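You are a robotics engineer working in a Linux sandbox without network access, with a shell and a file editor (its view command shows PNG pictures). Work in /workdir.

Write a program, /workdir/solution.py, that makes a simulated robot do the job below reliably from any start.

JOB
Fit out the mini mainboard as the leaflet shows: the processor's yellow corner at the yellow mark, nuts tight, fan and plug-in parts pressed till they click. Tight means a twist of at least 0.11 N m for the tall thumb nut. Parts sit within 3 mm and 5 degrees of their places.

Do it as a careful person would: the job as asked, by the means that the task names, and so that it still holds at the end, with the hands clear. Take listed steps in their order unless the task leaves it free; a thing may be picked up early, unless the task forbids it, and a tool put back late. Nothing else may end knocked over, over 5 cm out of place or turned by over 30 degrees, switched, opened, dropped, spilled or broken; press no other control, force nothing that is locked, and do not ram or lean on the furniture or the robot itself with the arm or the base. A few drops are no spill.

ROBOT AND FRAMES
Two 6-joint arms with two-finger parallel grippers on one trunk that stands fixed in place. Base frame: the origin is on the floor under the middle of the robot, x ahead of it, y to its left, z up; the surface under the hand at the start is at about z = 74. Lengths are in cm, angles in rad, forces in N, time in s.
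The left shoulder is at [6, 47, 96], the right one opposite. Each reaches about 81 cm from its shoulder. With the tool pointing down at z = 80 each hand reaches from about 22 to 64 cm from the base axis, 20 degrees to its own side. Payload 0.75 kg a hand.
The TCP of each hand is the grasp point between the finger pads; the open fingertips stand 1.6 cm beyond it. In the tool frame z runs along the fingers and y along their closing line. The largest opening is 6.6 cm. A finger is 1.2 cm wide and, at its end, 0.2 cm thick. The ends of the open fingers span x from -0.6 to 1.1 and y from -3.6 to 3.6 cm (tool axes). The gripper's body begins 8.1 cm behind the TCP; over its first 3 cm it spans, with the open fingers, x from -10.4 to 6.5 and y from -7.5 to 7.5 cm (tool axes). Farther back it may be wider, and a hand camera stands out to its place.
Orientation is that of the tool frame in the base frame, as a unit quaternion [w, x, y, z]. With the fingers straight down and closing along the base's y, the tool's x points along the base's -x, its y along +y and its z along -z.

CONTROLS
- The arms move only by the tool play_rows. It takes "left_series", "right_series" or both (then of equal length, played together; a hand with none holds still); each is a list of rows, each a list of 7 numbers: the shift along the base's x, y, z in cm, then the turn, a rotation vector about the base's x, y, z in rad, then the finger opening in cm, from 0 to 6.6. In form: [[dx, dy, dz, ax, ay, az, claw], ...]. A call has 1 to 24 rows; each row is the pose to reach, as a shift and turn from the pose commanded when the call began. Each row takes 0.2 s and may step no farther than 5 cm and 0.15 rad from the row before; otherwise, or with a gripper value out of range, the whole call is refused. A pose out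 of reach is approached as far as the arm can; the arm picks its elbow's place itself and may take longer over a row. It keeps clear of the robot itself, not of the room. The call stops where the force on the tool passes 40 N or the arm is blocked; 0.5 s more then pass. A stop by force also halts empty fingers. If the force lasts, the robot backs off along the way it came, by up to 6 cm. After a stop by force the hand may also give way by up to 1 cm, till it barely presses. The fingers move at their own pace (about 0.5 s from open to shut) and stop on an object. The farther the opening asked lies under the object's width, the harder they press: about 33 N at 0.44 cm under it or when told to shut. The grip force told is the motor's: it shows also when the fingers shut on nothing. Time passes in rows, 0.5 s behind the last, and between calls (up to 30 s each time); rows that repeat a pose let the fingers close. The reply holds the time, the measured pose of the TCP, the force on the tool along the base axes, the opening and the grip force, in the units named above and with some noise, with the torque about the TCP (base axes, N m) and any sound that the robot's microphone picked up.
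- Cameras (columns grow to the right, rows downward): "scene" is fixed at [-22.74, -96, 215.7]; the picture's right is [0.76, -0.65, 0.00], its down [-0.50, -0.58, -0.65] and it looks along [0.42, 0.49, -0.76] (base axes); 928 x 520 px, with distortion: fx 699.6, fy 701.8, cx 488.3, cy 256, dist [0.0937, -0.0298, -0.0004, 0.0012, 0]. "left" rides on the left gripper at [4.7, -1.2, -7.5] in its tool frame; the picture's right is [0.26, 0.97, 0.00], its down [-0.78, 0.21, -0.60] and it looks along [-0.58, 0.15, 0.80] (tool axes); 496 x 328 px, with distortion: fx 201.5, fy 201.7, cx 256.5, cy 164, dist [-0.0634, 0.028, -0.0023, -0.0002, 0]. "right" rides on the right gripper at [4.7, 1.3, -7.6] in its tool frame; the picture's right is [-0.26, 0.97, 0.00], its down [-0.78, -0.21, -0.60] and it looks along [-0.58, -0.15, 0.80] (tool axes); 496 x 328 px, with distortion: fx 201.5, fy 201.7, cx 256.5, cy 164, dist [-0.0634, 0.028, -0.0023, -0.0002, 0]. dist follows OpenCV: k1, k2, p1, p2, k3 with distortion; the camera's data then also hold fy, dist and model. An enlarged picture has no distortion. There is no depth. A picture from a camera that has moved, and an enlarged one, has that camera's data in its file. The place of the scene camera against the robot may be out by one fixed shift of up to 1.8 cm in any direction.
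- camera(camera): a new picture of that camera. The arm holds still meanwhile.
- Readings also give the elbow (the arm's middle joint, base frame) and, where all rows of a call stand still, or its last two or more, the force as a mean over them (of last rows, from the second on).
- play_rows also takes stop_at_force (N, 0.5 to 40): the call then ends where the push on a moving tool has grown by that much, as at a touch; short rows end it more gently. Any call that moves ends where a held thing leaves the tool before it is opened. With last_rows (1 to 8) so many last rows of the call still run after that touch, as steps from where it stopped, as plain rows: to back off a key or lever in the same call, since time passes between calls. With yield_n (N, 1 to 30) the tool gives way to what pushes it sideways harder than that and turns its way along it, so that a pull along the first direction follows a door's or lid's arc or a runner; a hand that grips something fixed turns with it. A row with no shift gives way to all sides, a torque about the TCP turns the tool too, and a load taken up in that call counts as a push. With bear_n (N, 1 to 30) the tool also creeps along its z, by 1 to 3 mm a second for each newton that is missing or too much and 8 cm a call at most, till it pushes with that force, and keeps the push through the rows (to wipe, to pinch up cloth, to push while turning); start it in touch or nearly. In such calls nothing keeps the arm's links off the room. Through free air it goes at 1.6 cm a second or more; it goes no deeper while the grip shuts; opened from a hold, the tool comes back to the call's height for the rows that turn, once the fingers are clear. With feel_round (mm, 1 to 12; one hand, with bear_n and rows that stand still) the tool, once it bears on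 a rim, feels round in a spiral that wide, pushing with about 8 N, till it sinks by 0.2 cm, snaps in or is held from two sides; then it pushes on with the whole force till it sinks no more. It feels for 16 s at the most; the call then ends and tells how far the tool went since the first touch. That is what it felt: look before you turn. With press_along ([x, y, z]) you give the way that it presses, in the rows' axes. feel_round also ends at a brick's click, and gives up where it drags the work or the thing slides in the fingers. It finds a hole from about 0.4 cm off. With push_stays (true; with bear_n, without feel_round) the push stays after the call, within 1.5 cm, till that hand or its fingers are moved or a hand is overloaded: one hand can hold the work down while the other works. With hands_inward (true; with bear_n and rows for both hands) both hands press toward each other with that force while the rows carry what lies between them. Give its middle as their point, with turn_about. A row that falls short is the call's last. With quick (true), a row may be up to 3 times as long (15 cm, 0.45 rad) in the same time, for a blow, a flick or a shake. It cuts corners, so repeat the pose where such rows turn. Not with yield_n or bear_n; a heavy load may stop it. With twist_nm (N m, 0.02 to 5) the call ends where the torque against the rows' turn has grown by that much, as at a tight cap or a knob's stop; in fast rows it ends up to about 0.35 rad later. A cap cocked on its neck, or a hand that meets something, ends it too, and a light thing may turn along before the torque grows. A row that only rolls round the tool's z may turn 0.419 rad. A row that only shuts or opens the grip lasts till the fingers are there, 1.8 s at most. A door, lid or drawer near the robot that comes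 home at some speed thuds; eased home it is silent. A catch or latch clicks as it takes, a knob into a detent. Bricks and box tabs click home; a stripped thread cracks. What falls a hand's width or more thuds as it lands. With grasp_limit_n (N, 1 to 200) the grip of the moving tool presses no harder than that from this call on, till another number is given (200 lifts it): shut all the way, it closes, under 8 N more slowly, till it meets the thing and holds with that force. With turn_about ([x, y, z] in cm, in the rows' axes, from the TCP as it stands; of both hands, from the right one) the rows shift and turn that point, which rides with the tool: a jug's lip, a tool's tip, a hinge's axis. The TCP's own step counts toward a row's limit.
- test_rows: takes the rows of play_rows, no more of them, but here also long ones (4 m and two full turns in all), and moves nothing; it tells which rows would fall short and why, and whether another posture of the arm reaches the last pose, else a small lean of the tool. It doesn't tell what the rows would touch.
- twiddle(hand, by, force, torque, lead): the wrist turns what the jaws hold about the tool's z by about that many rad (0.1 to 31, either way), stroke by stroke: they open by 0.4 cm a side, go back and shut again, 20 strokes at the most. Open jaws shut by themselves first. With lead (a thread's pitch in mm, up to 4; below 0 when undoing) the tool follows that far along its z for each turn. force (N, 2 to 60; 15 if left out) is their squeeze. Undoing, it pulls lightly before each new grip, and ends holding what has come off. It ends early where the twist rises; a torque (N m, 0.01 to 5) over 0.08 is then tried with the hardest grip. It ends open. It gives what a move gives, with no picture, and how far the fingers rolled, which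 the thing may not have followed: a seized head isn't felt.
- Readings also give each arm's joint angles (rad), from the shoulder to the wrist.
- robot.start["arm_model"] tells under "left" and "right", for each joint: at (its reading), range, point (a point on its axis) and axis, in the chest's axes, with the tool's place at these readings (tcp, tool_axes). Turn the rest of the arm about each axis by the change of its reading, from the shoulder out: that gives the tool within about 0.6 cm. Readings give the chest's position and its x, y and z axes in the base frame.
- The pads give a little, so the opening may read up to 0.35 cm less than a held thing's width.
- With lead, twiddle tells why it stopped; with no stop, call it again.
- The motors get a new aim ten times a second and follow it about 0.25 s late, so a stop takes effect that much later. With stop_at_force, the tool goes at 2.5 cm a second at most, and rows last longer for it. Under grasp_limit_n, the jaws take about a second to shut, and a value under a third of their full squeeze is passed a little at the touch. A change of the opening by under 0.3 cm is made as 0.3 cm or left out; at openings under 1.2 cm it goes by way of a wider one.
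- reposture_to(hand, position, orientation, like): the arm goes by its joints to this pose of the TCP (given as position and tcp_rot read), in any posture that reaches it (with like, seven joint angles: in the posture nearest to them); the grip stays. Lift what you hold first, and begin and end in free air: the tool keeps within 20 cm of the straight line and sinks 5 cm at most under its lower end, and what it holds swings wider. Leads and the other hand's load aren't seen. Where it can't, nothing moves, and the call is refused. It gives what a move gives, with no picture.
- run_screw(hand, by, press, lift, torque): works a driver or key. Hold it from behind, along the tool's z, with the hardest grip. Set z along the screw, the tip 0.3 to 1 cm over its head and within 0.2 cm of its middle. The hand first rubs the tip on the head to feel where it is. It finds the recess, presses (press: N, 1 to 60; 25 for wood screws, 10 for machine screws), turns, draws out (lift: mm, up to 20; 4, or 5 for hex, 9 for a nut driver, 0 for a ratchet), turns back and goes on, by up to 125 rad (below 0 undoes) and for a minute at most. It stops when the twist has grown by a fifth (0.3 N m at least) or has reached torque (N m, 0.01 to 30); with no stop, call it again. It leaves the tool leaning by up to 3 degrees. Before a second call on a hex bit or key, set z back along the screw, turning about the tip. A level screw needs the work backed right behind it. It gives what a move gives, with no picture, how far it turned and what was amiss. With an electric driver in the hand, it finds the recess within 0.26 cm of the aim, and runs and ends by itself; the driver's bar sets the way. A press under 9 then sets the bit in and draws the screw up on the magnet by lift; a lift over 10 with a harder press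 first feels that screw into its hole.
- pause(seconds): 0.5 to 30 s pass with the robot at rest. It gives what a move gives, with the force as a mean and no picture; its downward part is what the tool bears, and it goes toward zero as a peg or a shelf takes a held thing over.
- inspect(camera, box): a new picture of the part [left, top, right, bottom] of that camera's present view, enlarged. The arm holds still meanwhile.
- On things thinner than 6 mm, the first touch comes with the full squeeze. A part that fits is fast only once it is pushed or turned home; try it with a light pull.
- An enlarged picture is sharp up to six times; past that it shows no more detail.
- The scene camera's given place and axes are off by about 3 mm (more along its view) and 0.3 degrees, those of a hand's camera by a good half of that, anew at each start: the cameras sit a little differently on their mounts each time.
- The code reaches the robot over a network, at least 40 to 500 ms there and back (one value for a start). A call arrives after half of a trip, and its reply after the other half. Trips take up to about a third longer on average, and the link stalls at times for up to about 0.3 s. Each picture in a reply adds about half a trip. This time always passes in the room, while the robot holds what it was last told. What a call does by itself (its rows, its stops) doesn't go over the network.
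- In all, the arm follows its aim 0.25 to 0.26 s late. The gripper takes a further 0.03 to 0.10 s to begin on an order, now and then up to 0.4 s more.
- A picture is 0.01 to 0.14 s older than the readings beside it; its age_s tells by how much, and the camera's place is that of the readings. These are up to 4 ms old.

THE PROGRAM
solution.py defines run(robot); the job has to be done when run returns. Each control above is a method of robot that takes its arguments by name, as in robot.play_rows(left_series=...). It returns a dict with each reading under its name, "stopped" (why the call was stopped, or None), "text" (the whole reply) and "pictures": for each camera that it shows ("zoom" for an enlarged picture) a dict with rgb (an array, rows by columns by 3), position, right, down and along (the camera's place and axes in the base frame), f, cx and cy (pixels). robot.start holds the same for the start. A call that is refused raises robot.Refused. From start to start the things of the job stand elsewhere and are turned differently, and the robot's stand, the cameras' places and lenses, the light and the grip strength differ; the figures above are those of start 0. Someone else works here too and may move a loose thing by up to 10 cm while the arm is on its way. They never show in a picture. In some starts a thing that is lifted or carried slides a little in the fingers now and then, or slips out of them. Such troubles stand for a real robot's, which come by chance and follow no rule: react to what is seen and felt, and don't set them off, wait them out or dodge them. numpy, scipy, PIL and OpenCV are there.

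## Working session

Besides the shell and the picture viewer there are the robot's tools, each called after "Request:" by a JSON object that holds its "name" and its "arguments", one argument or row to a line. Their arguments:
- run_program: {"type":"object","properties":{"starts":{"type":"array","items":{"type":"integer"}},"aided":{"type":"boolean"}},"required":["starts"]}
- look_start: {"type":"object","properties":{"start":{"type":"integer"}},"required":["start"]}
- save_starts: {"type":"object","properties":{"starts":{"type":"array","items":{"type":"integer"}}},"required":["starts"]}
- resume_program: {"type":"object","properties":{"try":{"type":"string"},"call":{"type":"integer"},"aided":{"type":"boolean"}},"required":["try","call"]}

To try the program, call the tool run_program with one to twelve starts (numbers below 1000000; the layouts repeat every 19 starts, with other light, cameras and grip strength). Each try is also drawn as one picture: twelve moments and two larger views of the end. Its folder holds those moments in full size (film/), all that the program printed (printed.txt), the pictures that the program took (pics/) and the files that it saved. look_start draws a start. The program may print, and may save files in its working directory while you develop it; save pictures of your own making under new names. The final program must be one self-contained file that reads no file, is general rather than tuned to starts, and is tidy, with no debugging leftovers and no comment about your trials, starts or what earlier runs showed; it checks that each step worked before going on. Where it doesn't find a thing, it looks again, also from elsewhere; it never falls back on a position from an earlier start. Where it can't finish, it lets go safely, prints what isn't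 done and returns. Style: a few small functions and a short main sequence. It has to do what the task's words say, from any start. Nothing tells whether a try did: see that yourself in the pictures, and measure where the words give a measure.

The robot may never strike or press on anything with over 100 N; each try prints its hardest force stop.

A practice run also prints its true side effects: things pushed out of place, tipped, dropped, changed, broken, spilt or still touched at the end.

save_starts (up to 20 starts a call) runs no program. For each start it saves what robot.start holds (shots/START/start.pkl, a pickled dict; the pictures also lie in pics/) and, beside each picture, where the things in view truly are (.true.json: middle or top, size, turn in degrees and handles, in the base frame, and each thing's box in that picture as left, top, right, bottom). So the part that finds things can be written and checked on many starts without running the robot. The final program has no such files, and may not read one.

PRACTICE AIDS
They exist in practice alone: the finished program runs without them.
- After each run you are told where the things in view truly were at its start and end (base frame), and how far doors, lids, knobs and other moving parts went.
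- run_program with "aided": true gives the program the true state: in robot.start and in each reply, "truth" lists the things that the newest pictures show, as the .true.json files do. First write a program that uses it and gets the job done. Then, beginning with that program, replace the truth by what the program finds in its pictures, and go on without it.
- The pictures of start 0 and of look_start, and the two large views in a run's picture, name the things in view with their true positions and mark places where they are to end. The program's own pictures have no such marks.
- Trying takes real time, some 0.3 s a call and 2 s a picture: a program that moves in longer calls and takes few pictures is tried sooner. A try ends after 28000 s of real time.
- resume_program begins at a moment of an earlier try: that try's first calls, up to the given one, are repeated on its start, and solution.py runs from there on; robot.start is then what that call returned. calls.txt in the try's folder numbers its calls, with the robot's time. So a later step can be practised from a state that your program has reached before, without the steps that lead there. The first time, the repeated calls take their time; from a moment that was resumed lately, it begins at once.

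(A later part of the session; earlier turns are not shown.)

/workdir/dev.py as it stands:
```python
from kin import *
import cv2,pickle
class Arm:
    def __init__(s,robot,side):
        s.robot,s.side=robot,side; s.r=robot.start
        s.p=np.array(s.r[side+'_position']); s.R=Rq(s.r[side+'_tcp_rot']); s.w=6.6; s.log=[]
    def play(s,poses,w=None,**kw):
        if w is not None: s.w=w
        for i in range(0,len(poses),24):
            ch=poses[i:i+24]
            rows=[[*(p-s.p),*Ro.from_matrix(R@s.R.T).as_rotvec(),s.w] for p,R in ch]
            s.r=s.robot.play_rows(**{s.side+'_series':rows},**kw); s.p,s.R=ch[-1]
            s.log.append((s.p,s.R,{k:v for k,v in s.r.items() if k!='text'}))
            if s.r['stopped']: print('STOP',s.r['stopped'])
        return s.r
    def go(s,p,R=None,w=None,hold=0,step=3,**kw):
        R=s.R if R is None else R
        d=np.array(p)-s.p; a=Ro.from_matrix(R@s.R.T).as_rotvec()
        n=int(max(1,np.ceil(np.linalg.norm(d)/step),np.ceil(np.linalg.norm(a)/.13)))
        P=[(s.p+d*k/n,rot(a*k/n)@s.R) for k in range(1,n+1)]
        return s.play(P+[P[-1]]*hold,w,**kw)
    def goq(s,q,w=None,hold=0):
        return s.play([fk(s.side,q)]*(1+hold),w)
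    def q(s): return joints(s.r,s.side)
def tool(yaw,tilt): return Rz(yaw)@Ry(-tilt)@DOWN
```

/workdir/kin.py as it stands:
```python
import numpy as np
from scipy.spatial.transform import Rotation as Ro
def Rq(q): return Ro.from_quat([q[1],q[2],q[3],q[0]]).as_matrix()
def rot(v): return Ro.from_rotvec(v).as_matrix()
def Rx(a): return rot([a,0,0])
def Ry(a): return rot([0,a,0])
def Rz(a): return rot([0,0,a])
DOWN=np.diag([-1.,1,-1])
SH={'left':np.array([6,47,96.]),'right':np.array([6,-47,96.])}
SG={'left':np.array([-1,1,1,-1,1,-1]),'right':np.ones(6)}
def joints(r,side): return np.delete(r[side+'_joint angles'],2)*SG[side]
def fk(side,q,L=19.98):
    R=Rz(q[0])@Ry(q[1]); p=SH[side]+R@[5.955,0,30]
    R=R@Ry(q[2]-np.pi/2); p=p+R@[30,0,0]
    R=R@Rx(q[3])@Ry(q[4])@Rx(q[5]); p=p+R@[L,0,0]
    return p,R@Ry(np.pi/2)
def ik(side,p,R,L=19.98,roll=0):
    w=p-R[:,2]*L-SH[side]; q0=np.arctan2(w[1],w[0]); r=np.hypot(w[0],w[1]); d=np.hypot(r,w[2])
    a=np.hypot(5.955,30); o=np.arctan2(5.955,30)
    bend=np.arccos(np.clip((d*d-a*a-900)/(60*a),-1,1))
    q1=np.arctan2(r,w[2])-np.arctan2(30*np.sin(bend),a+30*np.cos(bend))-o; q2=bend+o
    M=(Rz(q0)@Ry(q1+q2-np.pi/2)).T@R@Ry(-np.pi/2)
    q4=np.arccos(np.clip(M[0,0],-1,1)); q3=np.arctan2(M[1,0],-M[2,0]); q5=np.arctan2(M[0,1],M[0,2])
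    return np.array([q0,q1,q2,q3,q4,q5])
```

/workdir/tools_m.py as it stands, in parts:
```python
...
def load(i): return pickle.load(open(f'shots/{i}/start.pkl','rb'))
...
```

View /workdir/tmp/a.png

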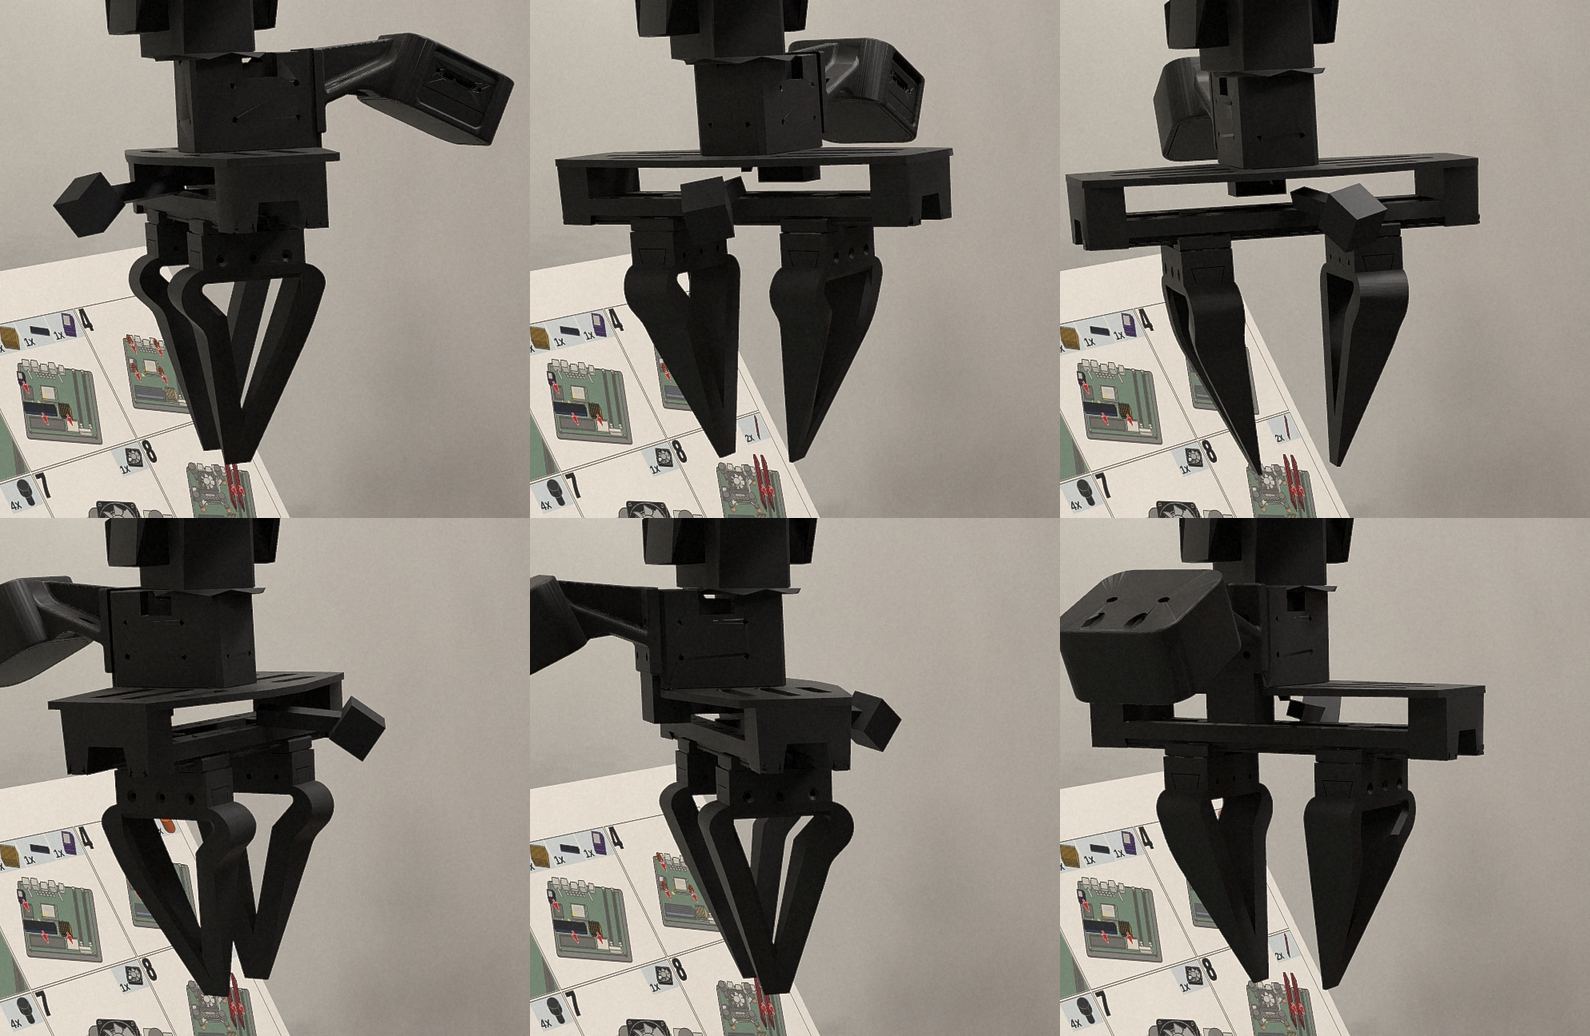

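View /workdir/tmp/b.png

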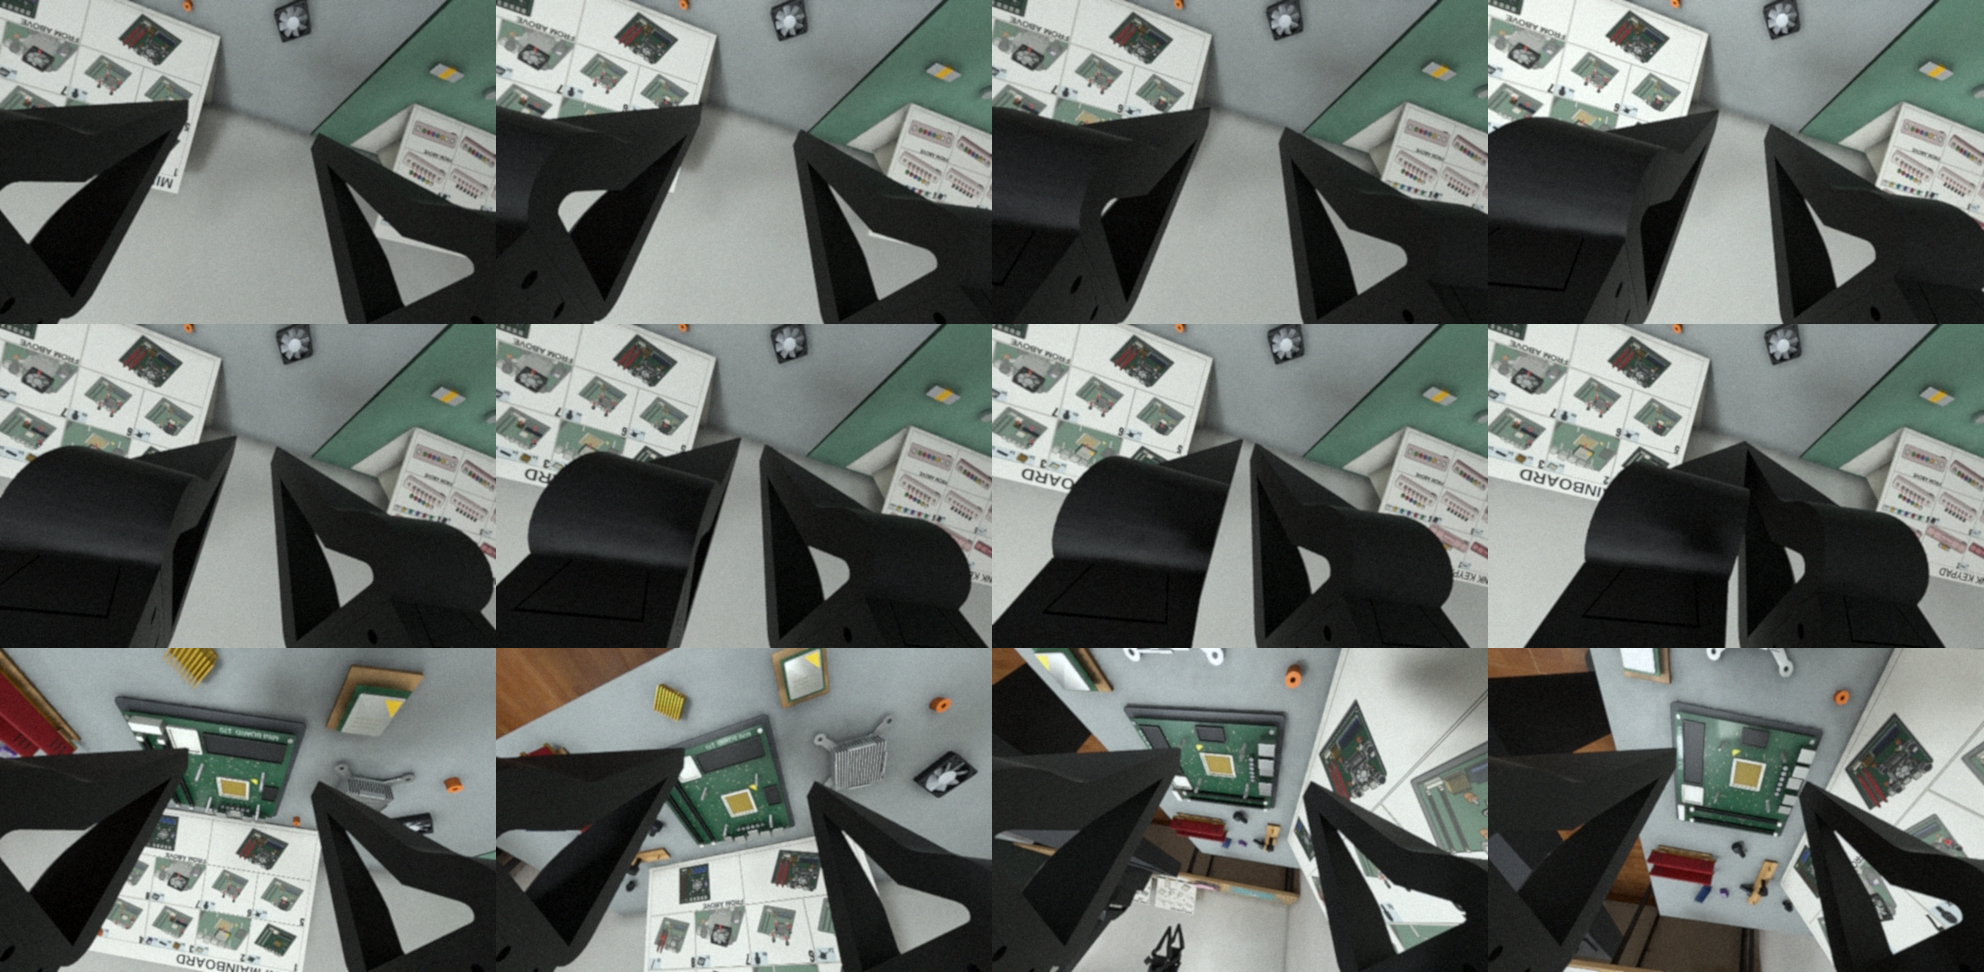

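```bash
cd /workdir
cat > vis.py <<'E'
import cv2
import numpy as np
from scipy.spatial import ConvexHull
from scipy.spatial.transform import Rotation

X, Y, Z = np.eye(3)


def unit(v):
    return v / (np.linalg.norm(v, axis=-1, keepdims=True) + 1e-12)


def pose(at=(0, 0, 0), turn=(0, 0, 0)):
    T = np.eye(4)
    T[:3, 3] = at
    T[:3, :3] = turn if np.ndim(turn) == 2 else Rotation.from_rotvec(turn).as_matrix()
    return T


def inv(T):
    return pose(-T[:3, 3] @ T[:3, :3], T[:3, :3].T)


def apply(T, points):
    return points @ T[:3, :3].T + T[:3, 3]


def offset(A, B):
    """Shift and turn that lead from pose A to pose B, in A's axes."""
    D = inv(A) @ B
    return np.r_[D[:3, 3], Rotation.from_matrix(D[:3, :3]).as_rotvec()]


def nudged(T, d):
    return T @ pose(d[:3], d[3:6])


class Solid:
    """A convex body. Its colour is relative to the bench; None marks one that only hides things."""

    def __init__(self, corners, colour=None, sides=None):
        self.corners = np.array(corners, float)
        self.colour, self.sides = colour, sides
        hull = ConvexHull(self.corners)
        self.planes = np.unique(hull.equations.round(6), axis=0)
        edges = [(*np.delete(tri, k), i, j) for i, tri in enumerate(hull.simplices)
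                 for k, j in enumerate(hull.neighbors[i])
                 if j > i and hull.equations[i, :3] @ hull.equations[j, :3] < 0.9999]
        a, b, i, j = np.array(edges).T
        self.ends = np.sort([a, b], axis=0).T
        self.faces = np.stack([hull.equations[i, :3], hull.equations[j, :3]], 1)
        self.middle = self.corners.mean(0)
        self.radius = np.linalg.norm(self.corners - self.middle, axis=1).max()


def prism(outline, z0, z1, *colours):
    return Solid([(x, y, z) for z in (z0, z1) for x, y in outline], *colours)


def box(x, y, half_x, half_y, z0, z1, *colours, cut=0):
    corner = [(half_x, half_y - cut), (half_x - cut, half_y)][:2 if cut else 1]
    return prism([(x + i * a, y + j * b) for a, b in corner for i in (-1, 1) for j in (-1, 1)], z0, z1, *colours)


def drum(x, y, radius, z0, z1, *colours, n=20):
    a = np.arange(n) * 2 * np.pi / n
    r = radius * 2 / (1 + np.cos(np.pi / n))
    return prism(np.c_[x + r * np.cos(a), y + r * np.sin(a)], z0, z1, *colours)


def rim(x, y, half_x, half_y, wall, z0, z1, *colours):
    return [box(x + s * (half_x + wall / 2), y, wall / 2, half_y + wall, z0, z1, *colours) for s in (-1, 1)] + \
           [box(x, y + s * (half_y + wall / 2), half_x + wall, wall / 2, z0, z1, *colours) for s in (-1, 1)]


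class View:
    """An undistorted picture with the pose of its camera."""

    def __init__(self, picture, T, white=(150, 150, 150)):
        self.rgb = picture['rgb'].astype(np.float32) / np.float32(white)
        self.f, self.centre = picture['f'], np.array([picture['cx'], picture['cy']]) - 0.5
        self.size = np.array(self.rgb.shape[1::-1])
        self.T = T
        self.covers = []

    def project(self, points):
        p = apply(inv(self.T), points)
        return p[..., :2] / np.maximum(p[..., 2:], 0.01) * self.f + self.centre

    def rays(self, pixels):
        return unit(np.c_[(pixels - self.centre) / self.f, np.ones(len(pixels))]) @ self.T[:3, :3].T

    def inside(self, pixels, margin=0):
        return ((pixels >= margin) & (pixels <= self.size - 1 - margin)).all(-1)

    def colours(self, pixels):
        return cv2.remap(self.rgb, pixels.astype(np.float32), None, cv2.INTER_LINEAR, borderMode=cv2.BORDER_REPLICATE)


def trace(view, pixels, scene):
    """Distance, expected colour (nan if unknown) and surface normal along the pixels' rays."""
    rays = view.rays(pixels)
    far = np.full(len(rays), np.inf)
    colour, normal = np.full((len(rays), 3), np.nan), np.zeros((len(rays), 3))
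    for solids, T in scene:
        eye, ways = apply(inv(T), view.T[:3, 3]), rays @ T[:3, :3]
        for solid in solids:
            to = solid.middle - eye
            near = np.flatnonzero((ways @ to) ** 2 > to @ to - solid.radius ** 2)
            if not len(near):
                continue
            slope = ways[near] @ solid.planes[:, :3].T
            t = -(solid.planes[:, :3] @ eye + solid.planes[:, 3]) / (slope + 1e-12)
            entry = np.where(slope < 0, t, -np.inf)
            face, first = entry.argmax(1), entry.max(1)
            hit = (first > 0) & (first < np.where(slope < 0, np.inf, t).min(1)) & (first < far[near])
            near, faces = near[hit], solid.planes[face[hit], :3] @ T[:3, :3].T
            far[near], normal[near] = first[hit], faces
            colour[near] = shade(solid, faces)
    return far, colour, normal


def shade(solid, normals):
    if solid.colour is None:
        return np.nan
    top = np.clip(normals[:, 2:], 0, 1)
    side = 0.7 * np.array(solid.colour) if solid.sides is None else np.array(solid.sides)
    return np.where(top > 0.95, solid.colour, top * solid.colour + (1 - top) * side)


def outline(view, solids, T, around):
    """Points on the visible edges of a thing, their normals in the picture and the colours on both sides."""
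    eye = apply(inv(T), view.T[:3, 3])
    rows = []
    for k, solid in enumerate(solids):
        a, b = solid.corners[solid.ends.T]
        facing = np.einsum('eij,ej->ei', solid.faces, eye - a) > 0
        sharp = (solid.faces[:, 0] * solid.faces[:, 1]).sum(1) < 0.6
        shown = np.flatnonzero((facing[:, 0] != facing[:, 1]) | facing.all(1) & sharp)
        step = 4 * np.linalg.norm(eye - solid.middle) / view.f
        count = np.ceil(np.linalg.norm(b - a, axis=1)[shown] / step).astype(int)
        edge = np.repeat(shown, count)
        part = np.concatenate([(np.arange(n) + 0.5) / n for n in count] + [[]])[:, None]
        rows.append(np.c_[a[edge] + part * (b - a)[edge], unit(b - a)[edge], edge * 0 + k, solid.ends[edge], part])
    rows = np.vstack(rows)
    rows = rows[view.inside(view.project(apply(T, rows[:, :3])), 4)]
    points = apply(T, rows[:, :3])
    pixels = view.project(points)
    along = unit(view.project(apply(T, rows[:, :3] + 0.01 * rows[:, 3:6])) - pixels)
    across = along[:, ::-1] * (1, -1)
    probes = pixels + np.array([-0.1, 0.1, -1.5, 1.5])[:, None, None] * across
    far, colour, normal = trace(view, probes.reshape(-1, 2), [(solids, T), *around, *view.covers])
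    far, colour, normal = far.reshape(4, -1), colour.reshape(4, -1, 3), normal.reshape(4, -1, 3)
    depth = np.linalg.norm(points - view.T[:3, 3], axis=1)
    seen = np.abs(far[:2] - depth).min(0) < 0.03
    seen &= far[:2].min(0) > depth - 0.03
    clean = (np.abs(colour[:2] - colour[2:]).max((0, 2)) < 0.08)
    keep = seen & clean & (np.linalg.norm(colour[3] - colour[2], axis=1) > 0.1)
    return rows[keep], pixels[keep], across[keep], colour[2][keep], colour[3][keep]


def edge_scores(view, pixels, across, before, after, reach):
    """How well the picture matches each expected colour step, at shifts of -reach..reach pixels."""
    shifts = np.arange(-reach - 3, reach + 3.1, 0.5)
    lines = pixels[:, None] + shifts[:, None] * across[:, None]
    aside = across[:, None, ::-1] * (1, -1)
    line = sum(view.colours(lines + s * aside) for s in (-1.2, 0, 1.2)) / 3
    step = (after - before)[:, None]
    size = np.linalg.norm(step, axis=2)
    slope = ((line[:, 8:-4] - line[:, 4:-8]) * step).sum(2) / size
    miss = mismatch(line[:, 1:-11], before[:, None]) + mismatch(line[:, 11:-1], after[:, None])
    strength = np.maximum(slope, 0) / (0.3 * size + 0.05)
    return strength / (1 + strength) * 2 / (1 + miss) * view.inside(lines[:, 6:-6], 2), slope


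def mismatch(seen, expected):
    """Squared colour distance that forgives brightness more than hue."""
    d = np.log((seen + 0.15) / (expected + 0.15))
    light = d.mean(-1)
    return (light / 0.55) ** 2 + (((d - light[..., None]) / 0.35) ** 2).sum(-1)


def motion(view, T, points, across):
    """Pixels across each edge per unit of the thing's own shift and turn."""
    here = view.project(apply(T, points))
    return np.stack([((view.project(apply(nudged(T, d), points)) - here) * across).sum(1)
                     for d in np.eye(6) * 1e-4], 1) * 1e4


def peaks(score, slope, reach):
    """Sub-pixel places of the edges along each line, with their scores."""
    left, mid, right = slope[:, :-2], slope[:, 1:-1], slope[:, 2:]
    top = (mid > left) & (mid >= right)
    place = np.arange(-reach + 0.5, reach, 0.5) + 0.25 * (right - left) / np.where(top, 2 * mid - left - right, 1)
    return np.where(top, place, 0), np.where(top, score[:, 1:-1], 0)


def fit(solids, start, spread, views, around=(), rounds=3):
    """Fits a thing's pose to its edges. `spread` (6 x n) spans the doubt about `start`, in its own axes.

    Gives the pose, the share of edge points that were found and the doubt that is left."""
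    spread = np.diag(spread) if np.ndim(spread) == 1 else spread
    n = spread.shape[1]
    state, doubt, share = np.zeros(n), np.eye(n), 0
    chance = np.random.default_rng(0)
    for turn in range(rounds):
        T = nudged(start, spread @ state)
        edges = [(view, *outline(view, solids, T, around)) for view in views]
        edges = [e for e in edges if len(e[1])]
        if sum(len(e[1]) for e in edges) < 12:
            return T, 0, np.eye(n)
        J = np.vstack([motion(view, T, rows[:, :3], across) for view, rows, _, across, *_ in edges]) @ spread
        width = 0.35 ** turn
        reach = int(np.clip(3 * width * np.percentile(np.linalg.norm(J, axis=1), 80), 4, 60))
        score, slope = map(np.vstack, zip(*[edge_scores(e[0], *e[2:], reach) for e in edges]))
        move = search(score, J, state, width, reach, chance) if turn < rounds - 1 else np.zeros(n)
        place, worth = peaks(score, slope, reach)
        for tolerance in (2, 1.5, 1, 1, 0.7, 0.7):
            miss = place - (J @ move)[:, None]
            weight = worth / (1 + (miss / tolerance) ** 2) ** 2
            best = np.arange(len(J)), weight.argmax(1)
            weight, miss = weight[best], miss[best]
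            trust = 4 / np.sqrt(1 + len(J) / 10)
            doubt = np.linalg.inv(trust * J.T @ (J * weight[:, None]) + np.eye(n))
            move = move + doubt @ (trust * J.T @ (weight * miss) - state - move)
        state = state + move
        share = np.mean((np.abs(miss) < 1.2) & (worth[best] > 0.25))
    return nudged(start, spread @ state), share, doubt


def search(score, J, state, width, reach, chance):
    """The move that lays most edge points on matching steps, by ever narrower random sampling."""
    some = chance.permutation(len(J))[:300]
    score, J = score[some], J[some]
    score = cv2.dilate(score.astype(np.float32), np.ones((1, 3)))
    moves = chance.normal(size=(1500, len(state))) * width
    moves[0] = 0
    for blur in (reach / 6, reach / 12, reach / 24, 0.3):
        soft = cv2.GaussianBlur(score, (0, 1), 2 * max(blur, 0.3), borderType=cv2.BORDER_CONSTANT)
        columns = np.clip(np.rint((moves @ J.T + reach) * 2).astype(int), 0, score.shape[1] - 1)
        worth = soft[np.arange(len(J)), columns].mean(1)
        worth *= 1 - 0.008 * ((state + moves) ** 2).sum(1)
        elite = moves[np.argsort(-worth)[:30]]
        narrow = np.linalg.cholesky(np.linalg.inv(J.T @ J / len(J) / max(blur, 0.5) ** 2 + np.eye(len(state)) * 4 / width ** 2))
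        moves = np.vstack([elite, np.repeat(elite, 30, 0) + chance.normal(size=(900, len(state))) @ narrow.T])
    return elite[0]
E
cat > dv.py <<'E'
from vis import *
import pickle
def campose(p):
    R=np.array([p['right'],p['down'],p['along']]).T; u,_,vt=np.linalg.svd(R)
    return pose(p['position'],u@vt)
def white_of(rgb):
    a=rgb.reshape(-1,3).astype(float); s=(a.max(1)-a.min(1))/(a.max(1)+1); m=(s<.2)&(a.max(1)>90)&(a.max(1)<200)
    return np.median(a[m],0) if m.sum()>500 else np.array([150.,155,150])
def mkview(p,white=None): return View(p,campose(p),white_of(p['rgb']) if white is None else white)
def draw(view,solids,T,around=(),s=2,im=None,col=(255,0,255)):
    if im is None: im=cv2.resize(np.clip(view.rgb*150,0,255).astype('uint8'),None,fx=s,fy=s,interpolation=cv2.INTER_CUBIC)
    rows,px,ac,a,b=outline(view,solids,T,around)
    for p in (px+.5)*s-.5: cv2.circle(im,(int(p[0]*16),int(p[1]*16)),14,col,-1,cv2.LINE_AA,4)
    return im
def save(ims,name='tmp/a.png',n=2):
    h=max(i.shape[0] for i in ims); w=max(i.shape[1] for i in ims)
    ims=[np.pad(i,((0,h-i.shape[0]),(0,w-i.shape[1]),(0,0))) for i in ims]
    while len(ims)%n: ims.append(ims[0]*0)
    cv2.imwrite(name,np.vstack([np.hstack(ims[i:i+n]) for i in range(0,len(ims),n)])[...,::-1])
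def shape_fit(make,P,views,Ts,spread,free,around=lambda T:(),its=6,reach=6,sig=.1):
    "joint fit of shape parameters and per-view poses"
    P=dict(P); P0=dict(P)
    for it in range(its):
        S=make(P); D=[make({**P,k:P[k]+1e-3}) for k in free]; nf=len(free); N=nf+6*len(views)
        blocks=[]
        for i,(v,T) in enumerate(zip(views,Ts)):
            rows,px,ac,a,b=outline(v,S,T,around(T))
            if len(rows)<10: continue
            sc,sl=edge_scores(v,px,ac,a,b,reach); place,worth=peaks(sc,sl,reach)
            J=np.zeros((len(rows),N)); J[:,nf+6*i:nf+6*i+6]=motion(v,T,rows[:,:3],ac)*spread
            k,e0,e1=rows[:,6:9].astype(int).T; off=np.cumsum([0]+[len(s.corners) for s in S])[k]
            for j,d in enumerate(D):
                C=np.vstack([s.corners for s in d]); p=C[off+e0]+rows[:,9:]*(C[off+e1]-C[off+e0])
                J[:,j]=((v.project(apply(T,p))-px)*ac).sum(1)*1e3*sig
            blocks.append((J,place,worth))
        J,place,worth=map(np.vstack,zip(*blocks)); move=np.zeros(N); st=np.r_[[(P[k]-P0[k])/sig for k in free],np.zeros(N-nf)]
        for tol in np.array([4,3,2,1.5,1])*(1 if it<its-2 else .5):
            miss=place-(J@move)[:,None]; w=worth/(1+(miss/tol)**2)**2; best=np.arange(len(J)),w.argmax(1); w,miss=w[best],miss[best]
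            H=J.T@(J*w[:,None])+np.eye(N); move+=np.linalg.solve(H,J.T@(w*miss)-move-st)
        for j,k in enumerate(free): P[k]+=move[j]*sig
        Ts=[nudged(T,move[nf+6*i:nf+6*i+6]*spread) for i,T in enumerate(Ts)]
    sd=np.sqrt(np.diag(np.linalg.inv(H)))[:nf]*sig
    print('inl',np.mean(abs(miss)<1).round(2),' '.join(f'{k}={P[k]:.3f}'+('?' if s>.02 else '') for k,s in zip(free,sd)))
    return P,Ts
def colours_of(views,S,Ts,around=lambda T:()):
    acc={}
    for v,T in zip(views,Ts):
        g=np.stack(np.meshgrid(np.arange(4,v.size[0]-4,3),np.arange(4,v.size[1]-4,3)),-1).reshape(-1,2).astype(float)
        far,c,n=trace(v,g,[(S,T),*around(T),*v.covers]); ok=np.isfinite(c[:,0]); seen=v.rgb[g[:,1].astype(int),g[:,0].astype(int)]
        for k in np.unique(c[ok].round(2),axis=0):
            m=ok&(abs(c.round(2)-k).max(1)<1e-6)
            if m.sum()>10: acc.setdefault(tuple(map(float,k)),[]).append(np.median(seen[m],0))
    for k,v in acc.items(): print(k,len(v),np.median(v,0).round(2),np.std(v,0).round(2))
E
cat > mb.py <<'E'
from dv import *
GREEN,WHITE,DARK,GOLD,YELLOW,STEEL,BLACK=(.35,.65,.5),(1.5,1.5,1.5),(.35,.35,.38),(1.15,.98,.4),(1.6,1.4,.45),(1.3,1.3,1.3),(.15,.15,.15)
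NAN=(np.nan,)*3
BENCH=[box(0,0,200,200,-1,0,(1,1,1))]
PB=dict(pl=9.3,plz=.4,pcb=8.5,z0=.9,z=1.06,cx=-2.1,cy=1.15,ch=1.93,cw=.22,cz=1.45,cf=1.2,gh=1.77,rx=-7.14,ry=1.18,rhx=.85,rhy=1.45,rz=1.45,dx=-3.53,dy=-6.28,dhx=4.07,dhy=1.15,dz=1.45,hx=2.72,hy=-6.3,hh=1.35,hz=1.45,w=.22,
 s1=5.1,s2=7.4,sy=.8,sl=6.75,sw=.4,sz=1.7,ew=.34,el=.5,ez=2.1,kx=6.1,ky=-7.95,khx=1.6,khy=.45,kz=2.1,st=3.75,sr=.2,stz=4.,tx=-5.25,ty=-1.2,tl=.9,
 capx=-4.3,capd=.8,capy=5.7,capr=.27,capz=2.,py0=6.9,py1=8.55,p0=-6.5,p1=-4.35,p2=-2.3,p3=0,p4=2.15,h0=2.6,h1=2.6,h2=1.8,h3=2.6,h4=2.1,w0=.8,w1=.75,w2=.8,w3=.75,w4=.6,sc=8.1,scr=.25,scz=1.2)
def board(P):
    g=type('P',(),P); z=g.z
    S=[box(0,0,g.pl,g.pl,0,g.plz,DARK,cut=.4),box(0,0,g.pcb,g.pcb,g.z0,z,GREEN,cut=.1)]
    S+=rim(g.cx,g.cy,g.ch,g.ch,g.cw,z,g.cz,WHITE)+[box(g.cx,g.cy,g.ch,g.ch,z,g.cf,WHITE),box(g.cx,g.cy,g.gh,g.gh,z,g.cf+.01,GOLD)]
    S+=[box(g.rx,g.ry,g.rhx+g.w,g.rhy+g.w,z,g.rz,DARK),box(g.dx,g.dy,g.dhx+g.w,g.dhy+g.w,z,g.dz,DARK),box(g.hx,g.hy,g.hh+g.w,g.hh+g.w,z,g.hz,WHITE)]
    for x in (g.s1,g.s2):
        S+=[box(x,g.sy,g.sw,g.sl,z,g.sz,BLACK)]+[box(x,g.sy+s*(g.sl+g.el/2),g.ew,g.el/2,z,g.ez,WHITE) for s in (-1,1)]
    S+=[box(g.kx,g.ky,g.khx,g.khy,z,g.kz,WHITE),prism([(g.tx,g.ty),(g.tx+g.tl,g.ty),(g.tx,g.ty+g.tl)],z,z+.005,YELLOW)]
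    S+=[drum(g.cx+i*g.st,g.cy+j*g.st,g.sr,z,g.stz,STEEL,(.8,.8,.8),n=12) for i in (-1,1) for j in (-1,1)]
    S+=[drum(g.capx+k*g.capd,g.capy,g.capr,z,g.capz,STEEL,(.3,.4,.35),n=12) for k in range(6)]
    S+=[box(P[f'p{k}'],(g.py0+g.py1)/2,P[f'w{k}'],(g.py1-g.py0)/2,z,P[f'h{k}'],STEEL,(.4,.5,.45)) for k in range(5)]
    S+=[drum(i*g.sc,j*g.sc,g.scr,z,g.scz,STEEL,n=12) for i in (-1,1) for j in (-1,1)]
    return S
if __name__=='__main__':
    import time
    V=[];Ts=[];S=board(PB)
    for st in (8,15,18):
        Zs=pickle.load(open(f'runs/006_start{st}/zooms.pkl','rb')); wh=white_of(Zs[-1][1]['rgb']); t=Zs[0][0]
        T0=pose([*t['centre'][:2],74],Z*np.radians(t['yaw'])); v=mkview(Zs[4][1],wh); t0=time.time()
        T,sh,_=fit(S,T0,np.array([1.,1,.3,.005,.005,.01]),[v],[(BENCH,T0)],rounds=5); print(st,sh,offset(T0,T).round(3),time.time()-t0)
        for k in range(5): V.append(mkview(Zs[k][1],wh)); Ts.append(T)
    free=[k for k in PB if k not in ('pcb','z')]
    P,Ts=shape_fit(board,PB,V,Ts,np.array([.1,.1,.1,.002,.002,.002]),free,lambda T:[(BENCH,T)],reach=10,its=6)
    colours_of(V,board(P),Ts)
    pickle.dump((P,V,Ts),open('tmp/board.pkl','wb'))
    save([draw(V[i],board(P),Ts[i],[(BENCH,Ts[i])],1) for i in (1,2,6,7)])
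E
time python3 mb.py
```

```text
8 0.5992125984251968 [ 2.018e+00 -1.152e+00 -3.530e-01 -1.000e-03  2.000e-03  3.000e-03] 0.22081398963928223
15 0.4353045798132503 [ 0.192  0.897  0.616 -0.004 -0.007 -0.001] 0.3274266719818115
18 0.5892857142857143 [ 1.109e+00 -1.550e-01 -8.720e-01 -5.000e-03  1.000e-03  1.200e-02] 0.22060465812683105
inl 0.84 pl=9.297 plz=0.288 z0=0.998 cx=-2.197 cy=1.200 ch=1.923 cw=0.194 cz=1.407 cf=1.211 gh=1.748 rx=-7.183 ry=1.210 rhx=0.844? rhy=1.450? rz=1.438 dx=-3.581 dy=-6.196 dhx=4.045? dhy=1.148? dz=1.438 hx=2.606 hy=-6.214 hh=1.355? hz=1.455 w=0.191? s1=4.941 s2=7.243 sy=0.791 sl=6.707 sw=0.275 sz=1.754 ew=0.396 el=0.493 ez=1.951 kx=5.912 ky=-7.763 khx=1.495 khy=0.446 kz=2.143 st=3.752 sr=0.196 stz=3.934 tx=-5.298 ty=-1.146 tl=0.918 capx=-4.400 capd=0.800 capy=5.801 capr=0.264 capz=1.869 py0=6.818 py1=8.493 p0=-6.598 p1=-4.495 p2=-2.395 p3=-0.192 p4=2.011 h0=2.442 h1=2.533 h2=1.745 h3=2.528 h4=2.026 w0=0.782 w1=0.732 w2=0.779 w3=0.734 w4=0.581 sc=8.007 scr=0.241 scz=1.253
(0.1, 0.1, 0.1) 15 [0.1  0.17 0.13] [0.03 0.05 0.04]
(0.15, 0.15, 0.15) 15 [0.24 0.24 0.24] [0.04 0.04 0.03]
(0.24, 0.24, 0.27) 13 [0.31 0.32 0.32] [0.09 0.09 0.09]
(0.25, 0.25, 0.27) 9 [0.23 0.26 0.27] [0.06 0.05 0.07]
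(0.25, 0.46, 0.35) 5 [0.35 0.46 0.4 ] [0.03 0.01 0.02]
(0.3, 0.4, 0.35) 12 [0.22 0.35 0.28] [0.06 0.03 0.04]
(0.35, 0.35, 0.38) 15 [0.44 0.45 0.46] [0.07 0.07 0.07]
(0.35, 0.65, 0.5) 15 [0.41 0.58 0.47] [0.03 0.03 0.03]
(0.4, 0.5, 0.45) 13 [0.22 0.38 0.29] [0.03 0.03 0.03]
(0.8, 0.8, 0.8) 15 [0.6  0.6  0.58] [0.12 0.11 0.1 ]
(1.05, 1.05, 1.05) 15 [0.69 0.71 0.64] [0.08 0.08 0.08]
(1.15, 0.98, 0.4) 15 [1.05 0.88 0.46] [0.02 0.02 0.03]
(1.3, 1.3, 1.3) 15 [1.1  1.08 1.06] [0.15 0.15 0.16]
(1.5, 1.5, 1.5) 15 [1.44 1.39 1.37] [0.08 0.06 0.04]
(1.6, 1.4, 0.45) 13 [1.46 1.35 0.6 ] [0.11 0.04 0.09]
(0.91, 0.91, 0.91) 7 [0.54 0.52 0.5 ] [0.13 0.08 0.11]
(0.24, 0.45, 0.35) 5 [0.18 0.3  0.23] [0.01 0.03 0.02]
(0.31, 0.41, 0.36) 3 [0.24 0.37 0.31] [0.01 0.02 0.01]
(0.41, 0.51, 0.46) 3 [0.21 0.38 0.29] [0.01 0.02 0.01]
real	0m15.839s
user	0m21.620s
sys	0m0.741s
```

View /workdir/tmp/a.png

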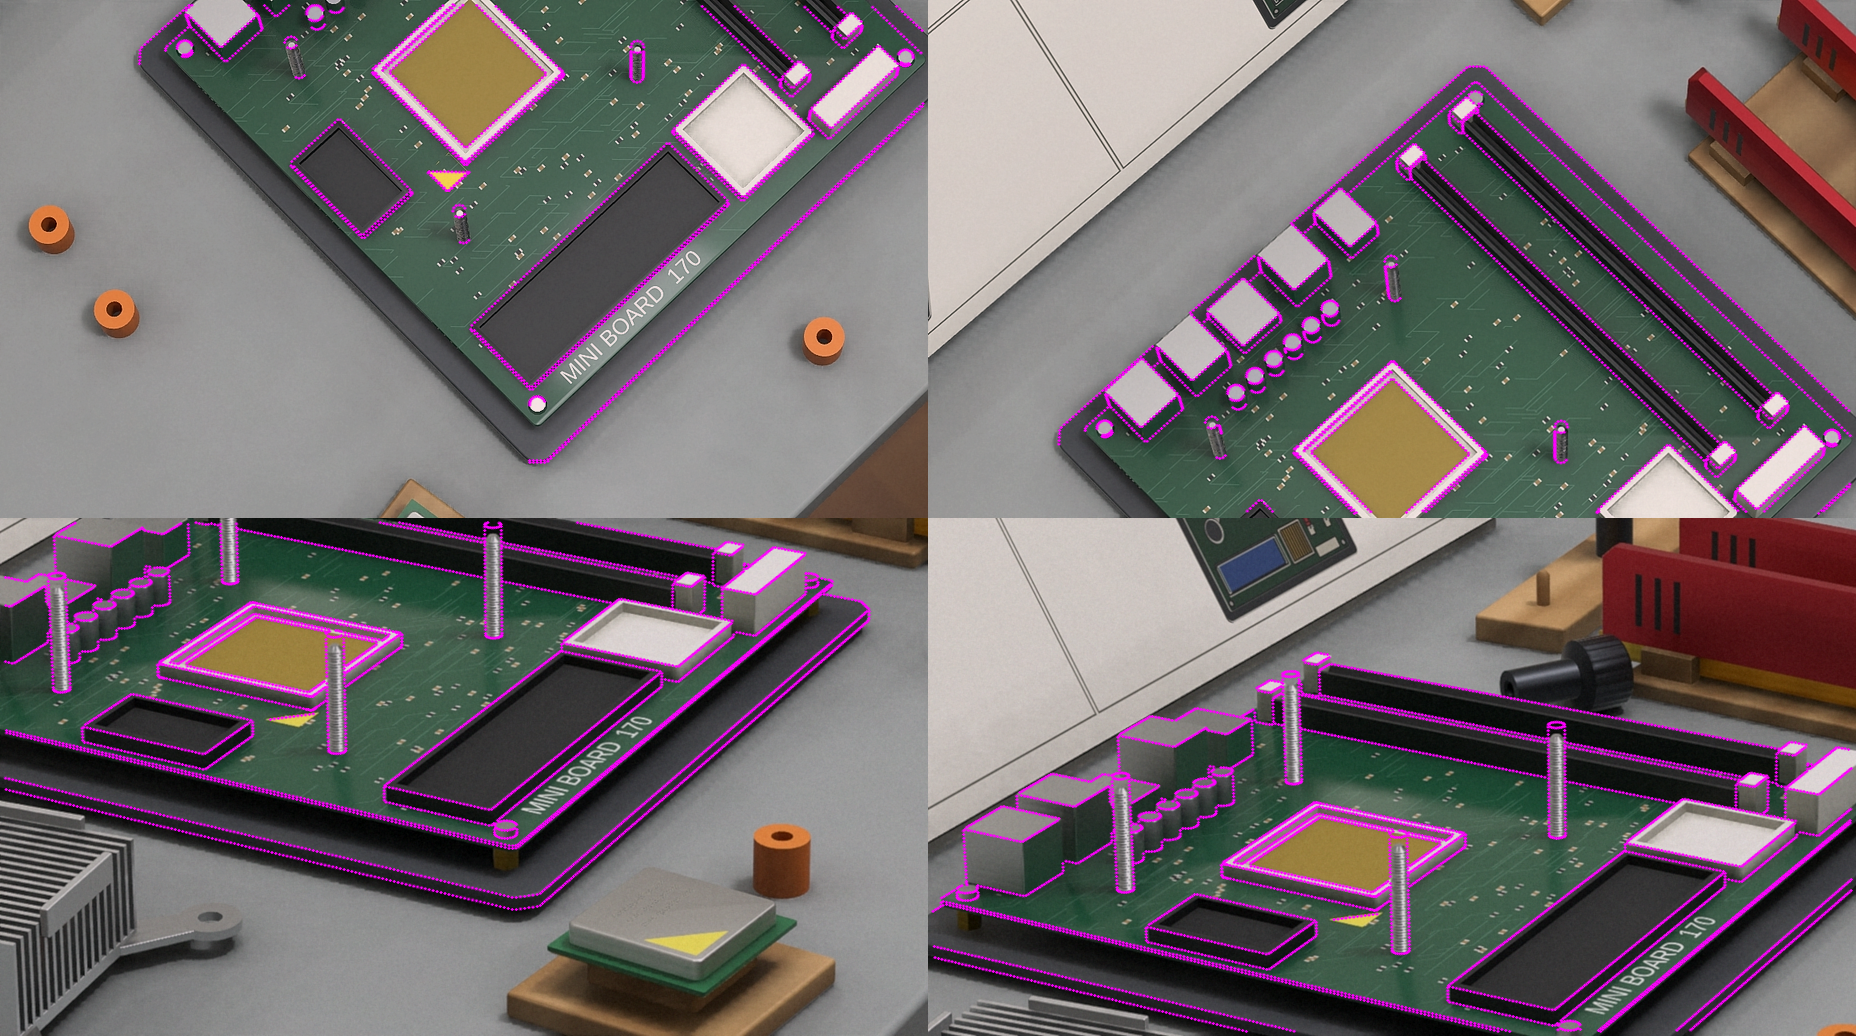

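```bash
cd /workdir
cat > mf.py <<'E'
from mb import *
from kin import Rq
def toolpose(r,side):
    return pose(r[side+'_position'],Rq(r[side+'_tcp_rot']))
PF=dict(a=.5,x0=0.,t=.2,zt=1.6,b=2.6,zb=-4.3,yb0=.05,yb1=2.2,c=2.95,zc=-5.2,d=2.6,zd=-5.8,e=2.,y0=0.)
def fingers(P,w,col=(.18,.18,.18)):
    g=type('P',(),P); S=[]
    for s in (-1,1):
        pts=[(g.x0+i*g.a,y,g.zt) for i in (-1,1) for y in (g.y0,g.y0+g.t)]+[(g.x0+i*g.b*.85,y,g.zb*.85) for i in (-1,1) for y in (g.yb0,g.yb1*.85)]
        pts2=[(g.x0+i*x,y,z) for i in (-1,1) for y in (g.yb0,g.yb1) for x,z in ((g.b*.85,g.zb*.85),(g.b,g.zb),(g.c,g.zc),(g.d,g.zd),(g.e,-7.5))]
        for p in (pts,pts2): S.append(Solid(np.array(p)*[1,s,1]+[0,s*w/2,0],col))
    return S
def sil(view,S,T):
    m=np.zeros(view.rgb.shape[:2],'uint8'); g=np.stack(np.meshgrid(np.arange(view.size[0]),np.arange(view.size[1])),-1).reshape(-1,2).astype(float)
    return np.isfinite(trace(view,g,[(S,T)])[0]).reshape(m.shape)
if __name__=='__main__':
    from scipy.optimize import least_squares
    data=[]
    for st in (9,16):
        T,out,log=pickle.load(open(f'runs/007_start{st}/data.pkl','rb'))
        for o in out:
            if o['tag']!='finger': continue
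            v=mkview(o['pic']); v.T=inv(toolpose(o['r'],o['side']))@v.T
            data.append((st,o['side'],v,o['r'][o['side']+'_width']))
    for d in data[::4]: print(d[0],d[1],d[2].T[:3,3].round(2),d[2].T[:3,0].round(3),d[2].T[:3,2].round(3))
    ims=[]
    for st,side,v,w in [data[i] for i in (0,3,5,8,11,13)]:
        im=cv2.resize(np.clip(v.rgb**.6*170,0,255).astype('uint8'),None,fx=1,fy=1); m=sil(v,fingers(PF,w),np.eye(4)).astype('uint8')
        im[cv2.morphologyEx(m,cv2.MORPH_GRADIENT,np.ones((2,2)))>0]=(255,0,0); ims.append(im)
    save(ims,n=3)
E
python3 mf.py
```

```text
9 left [ 4.71 -1.27 -7.54] [0.255 0.967 0.001] [-0.576  0.151  0.803]
9 left [ 4.68 -1.26 -7.54] [ 0.257  0.966 -0.001] [-0.575  0.154  0.803]
9 right [ 4.78  1.32 -7.52] [-0.257  0.966  0.001] [-0.577 -0.154  0.802]
9 right [ 4.77  1.29 -7.52] [-0.256  0.967  0.001] [-0.576 -0.153  0.803]
16 left [ 4.75 -1.25 -7.6 ] [0.258 0.966 0.001] [-0.577  0.153  0.802]
16 left [ 4.74 -1.25 -7.59] [0.257 0.966 0.002] [-0.576  0.152  0.803]
16 right [ 4.69  1.22 -7.49] [-0.256  0.967  0.001] [-0.575 -0.153  0.803]
16 right [ 4.65  1.2  -7.49] [-0.256  0.967  0.001] [-0.577 -0.154  0.802]
```

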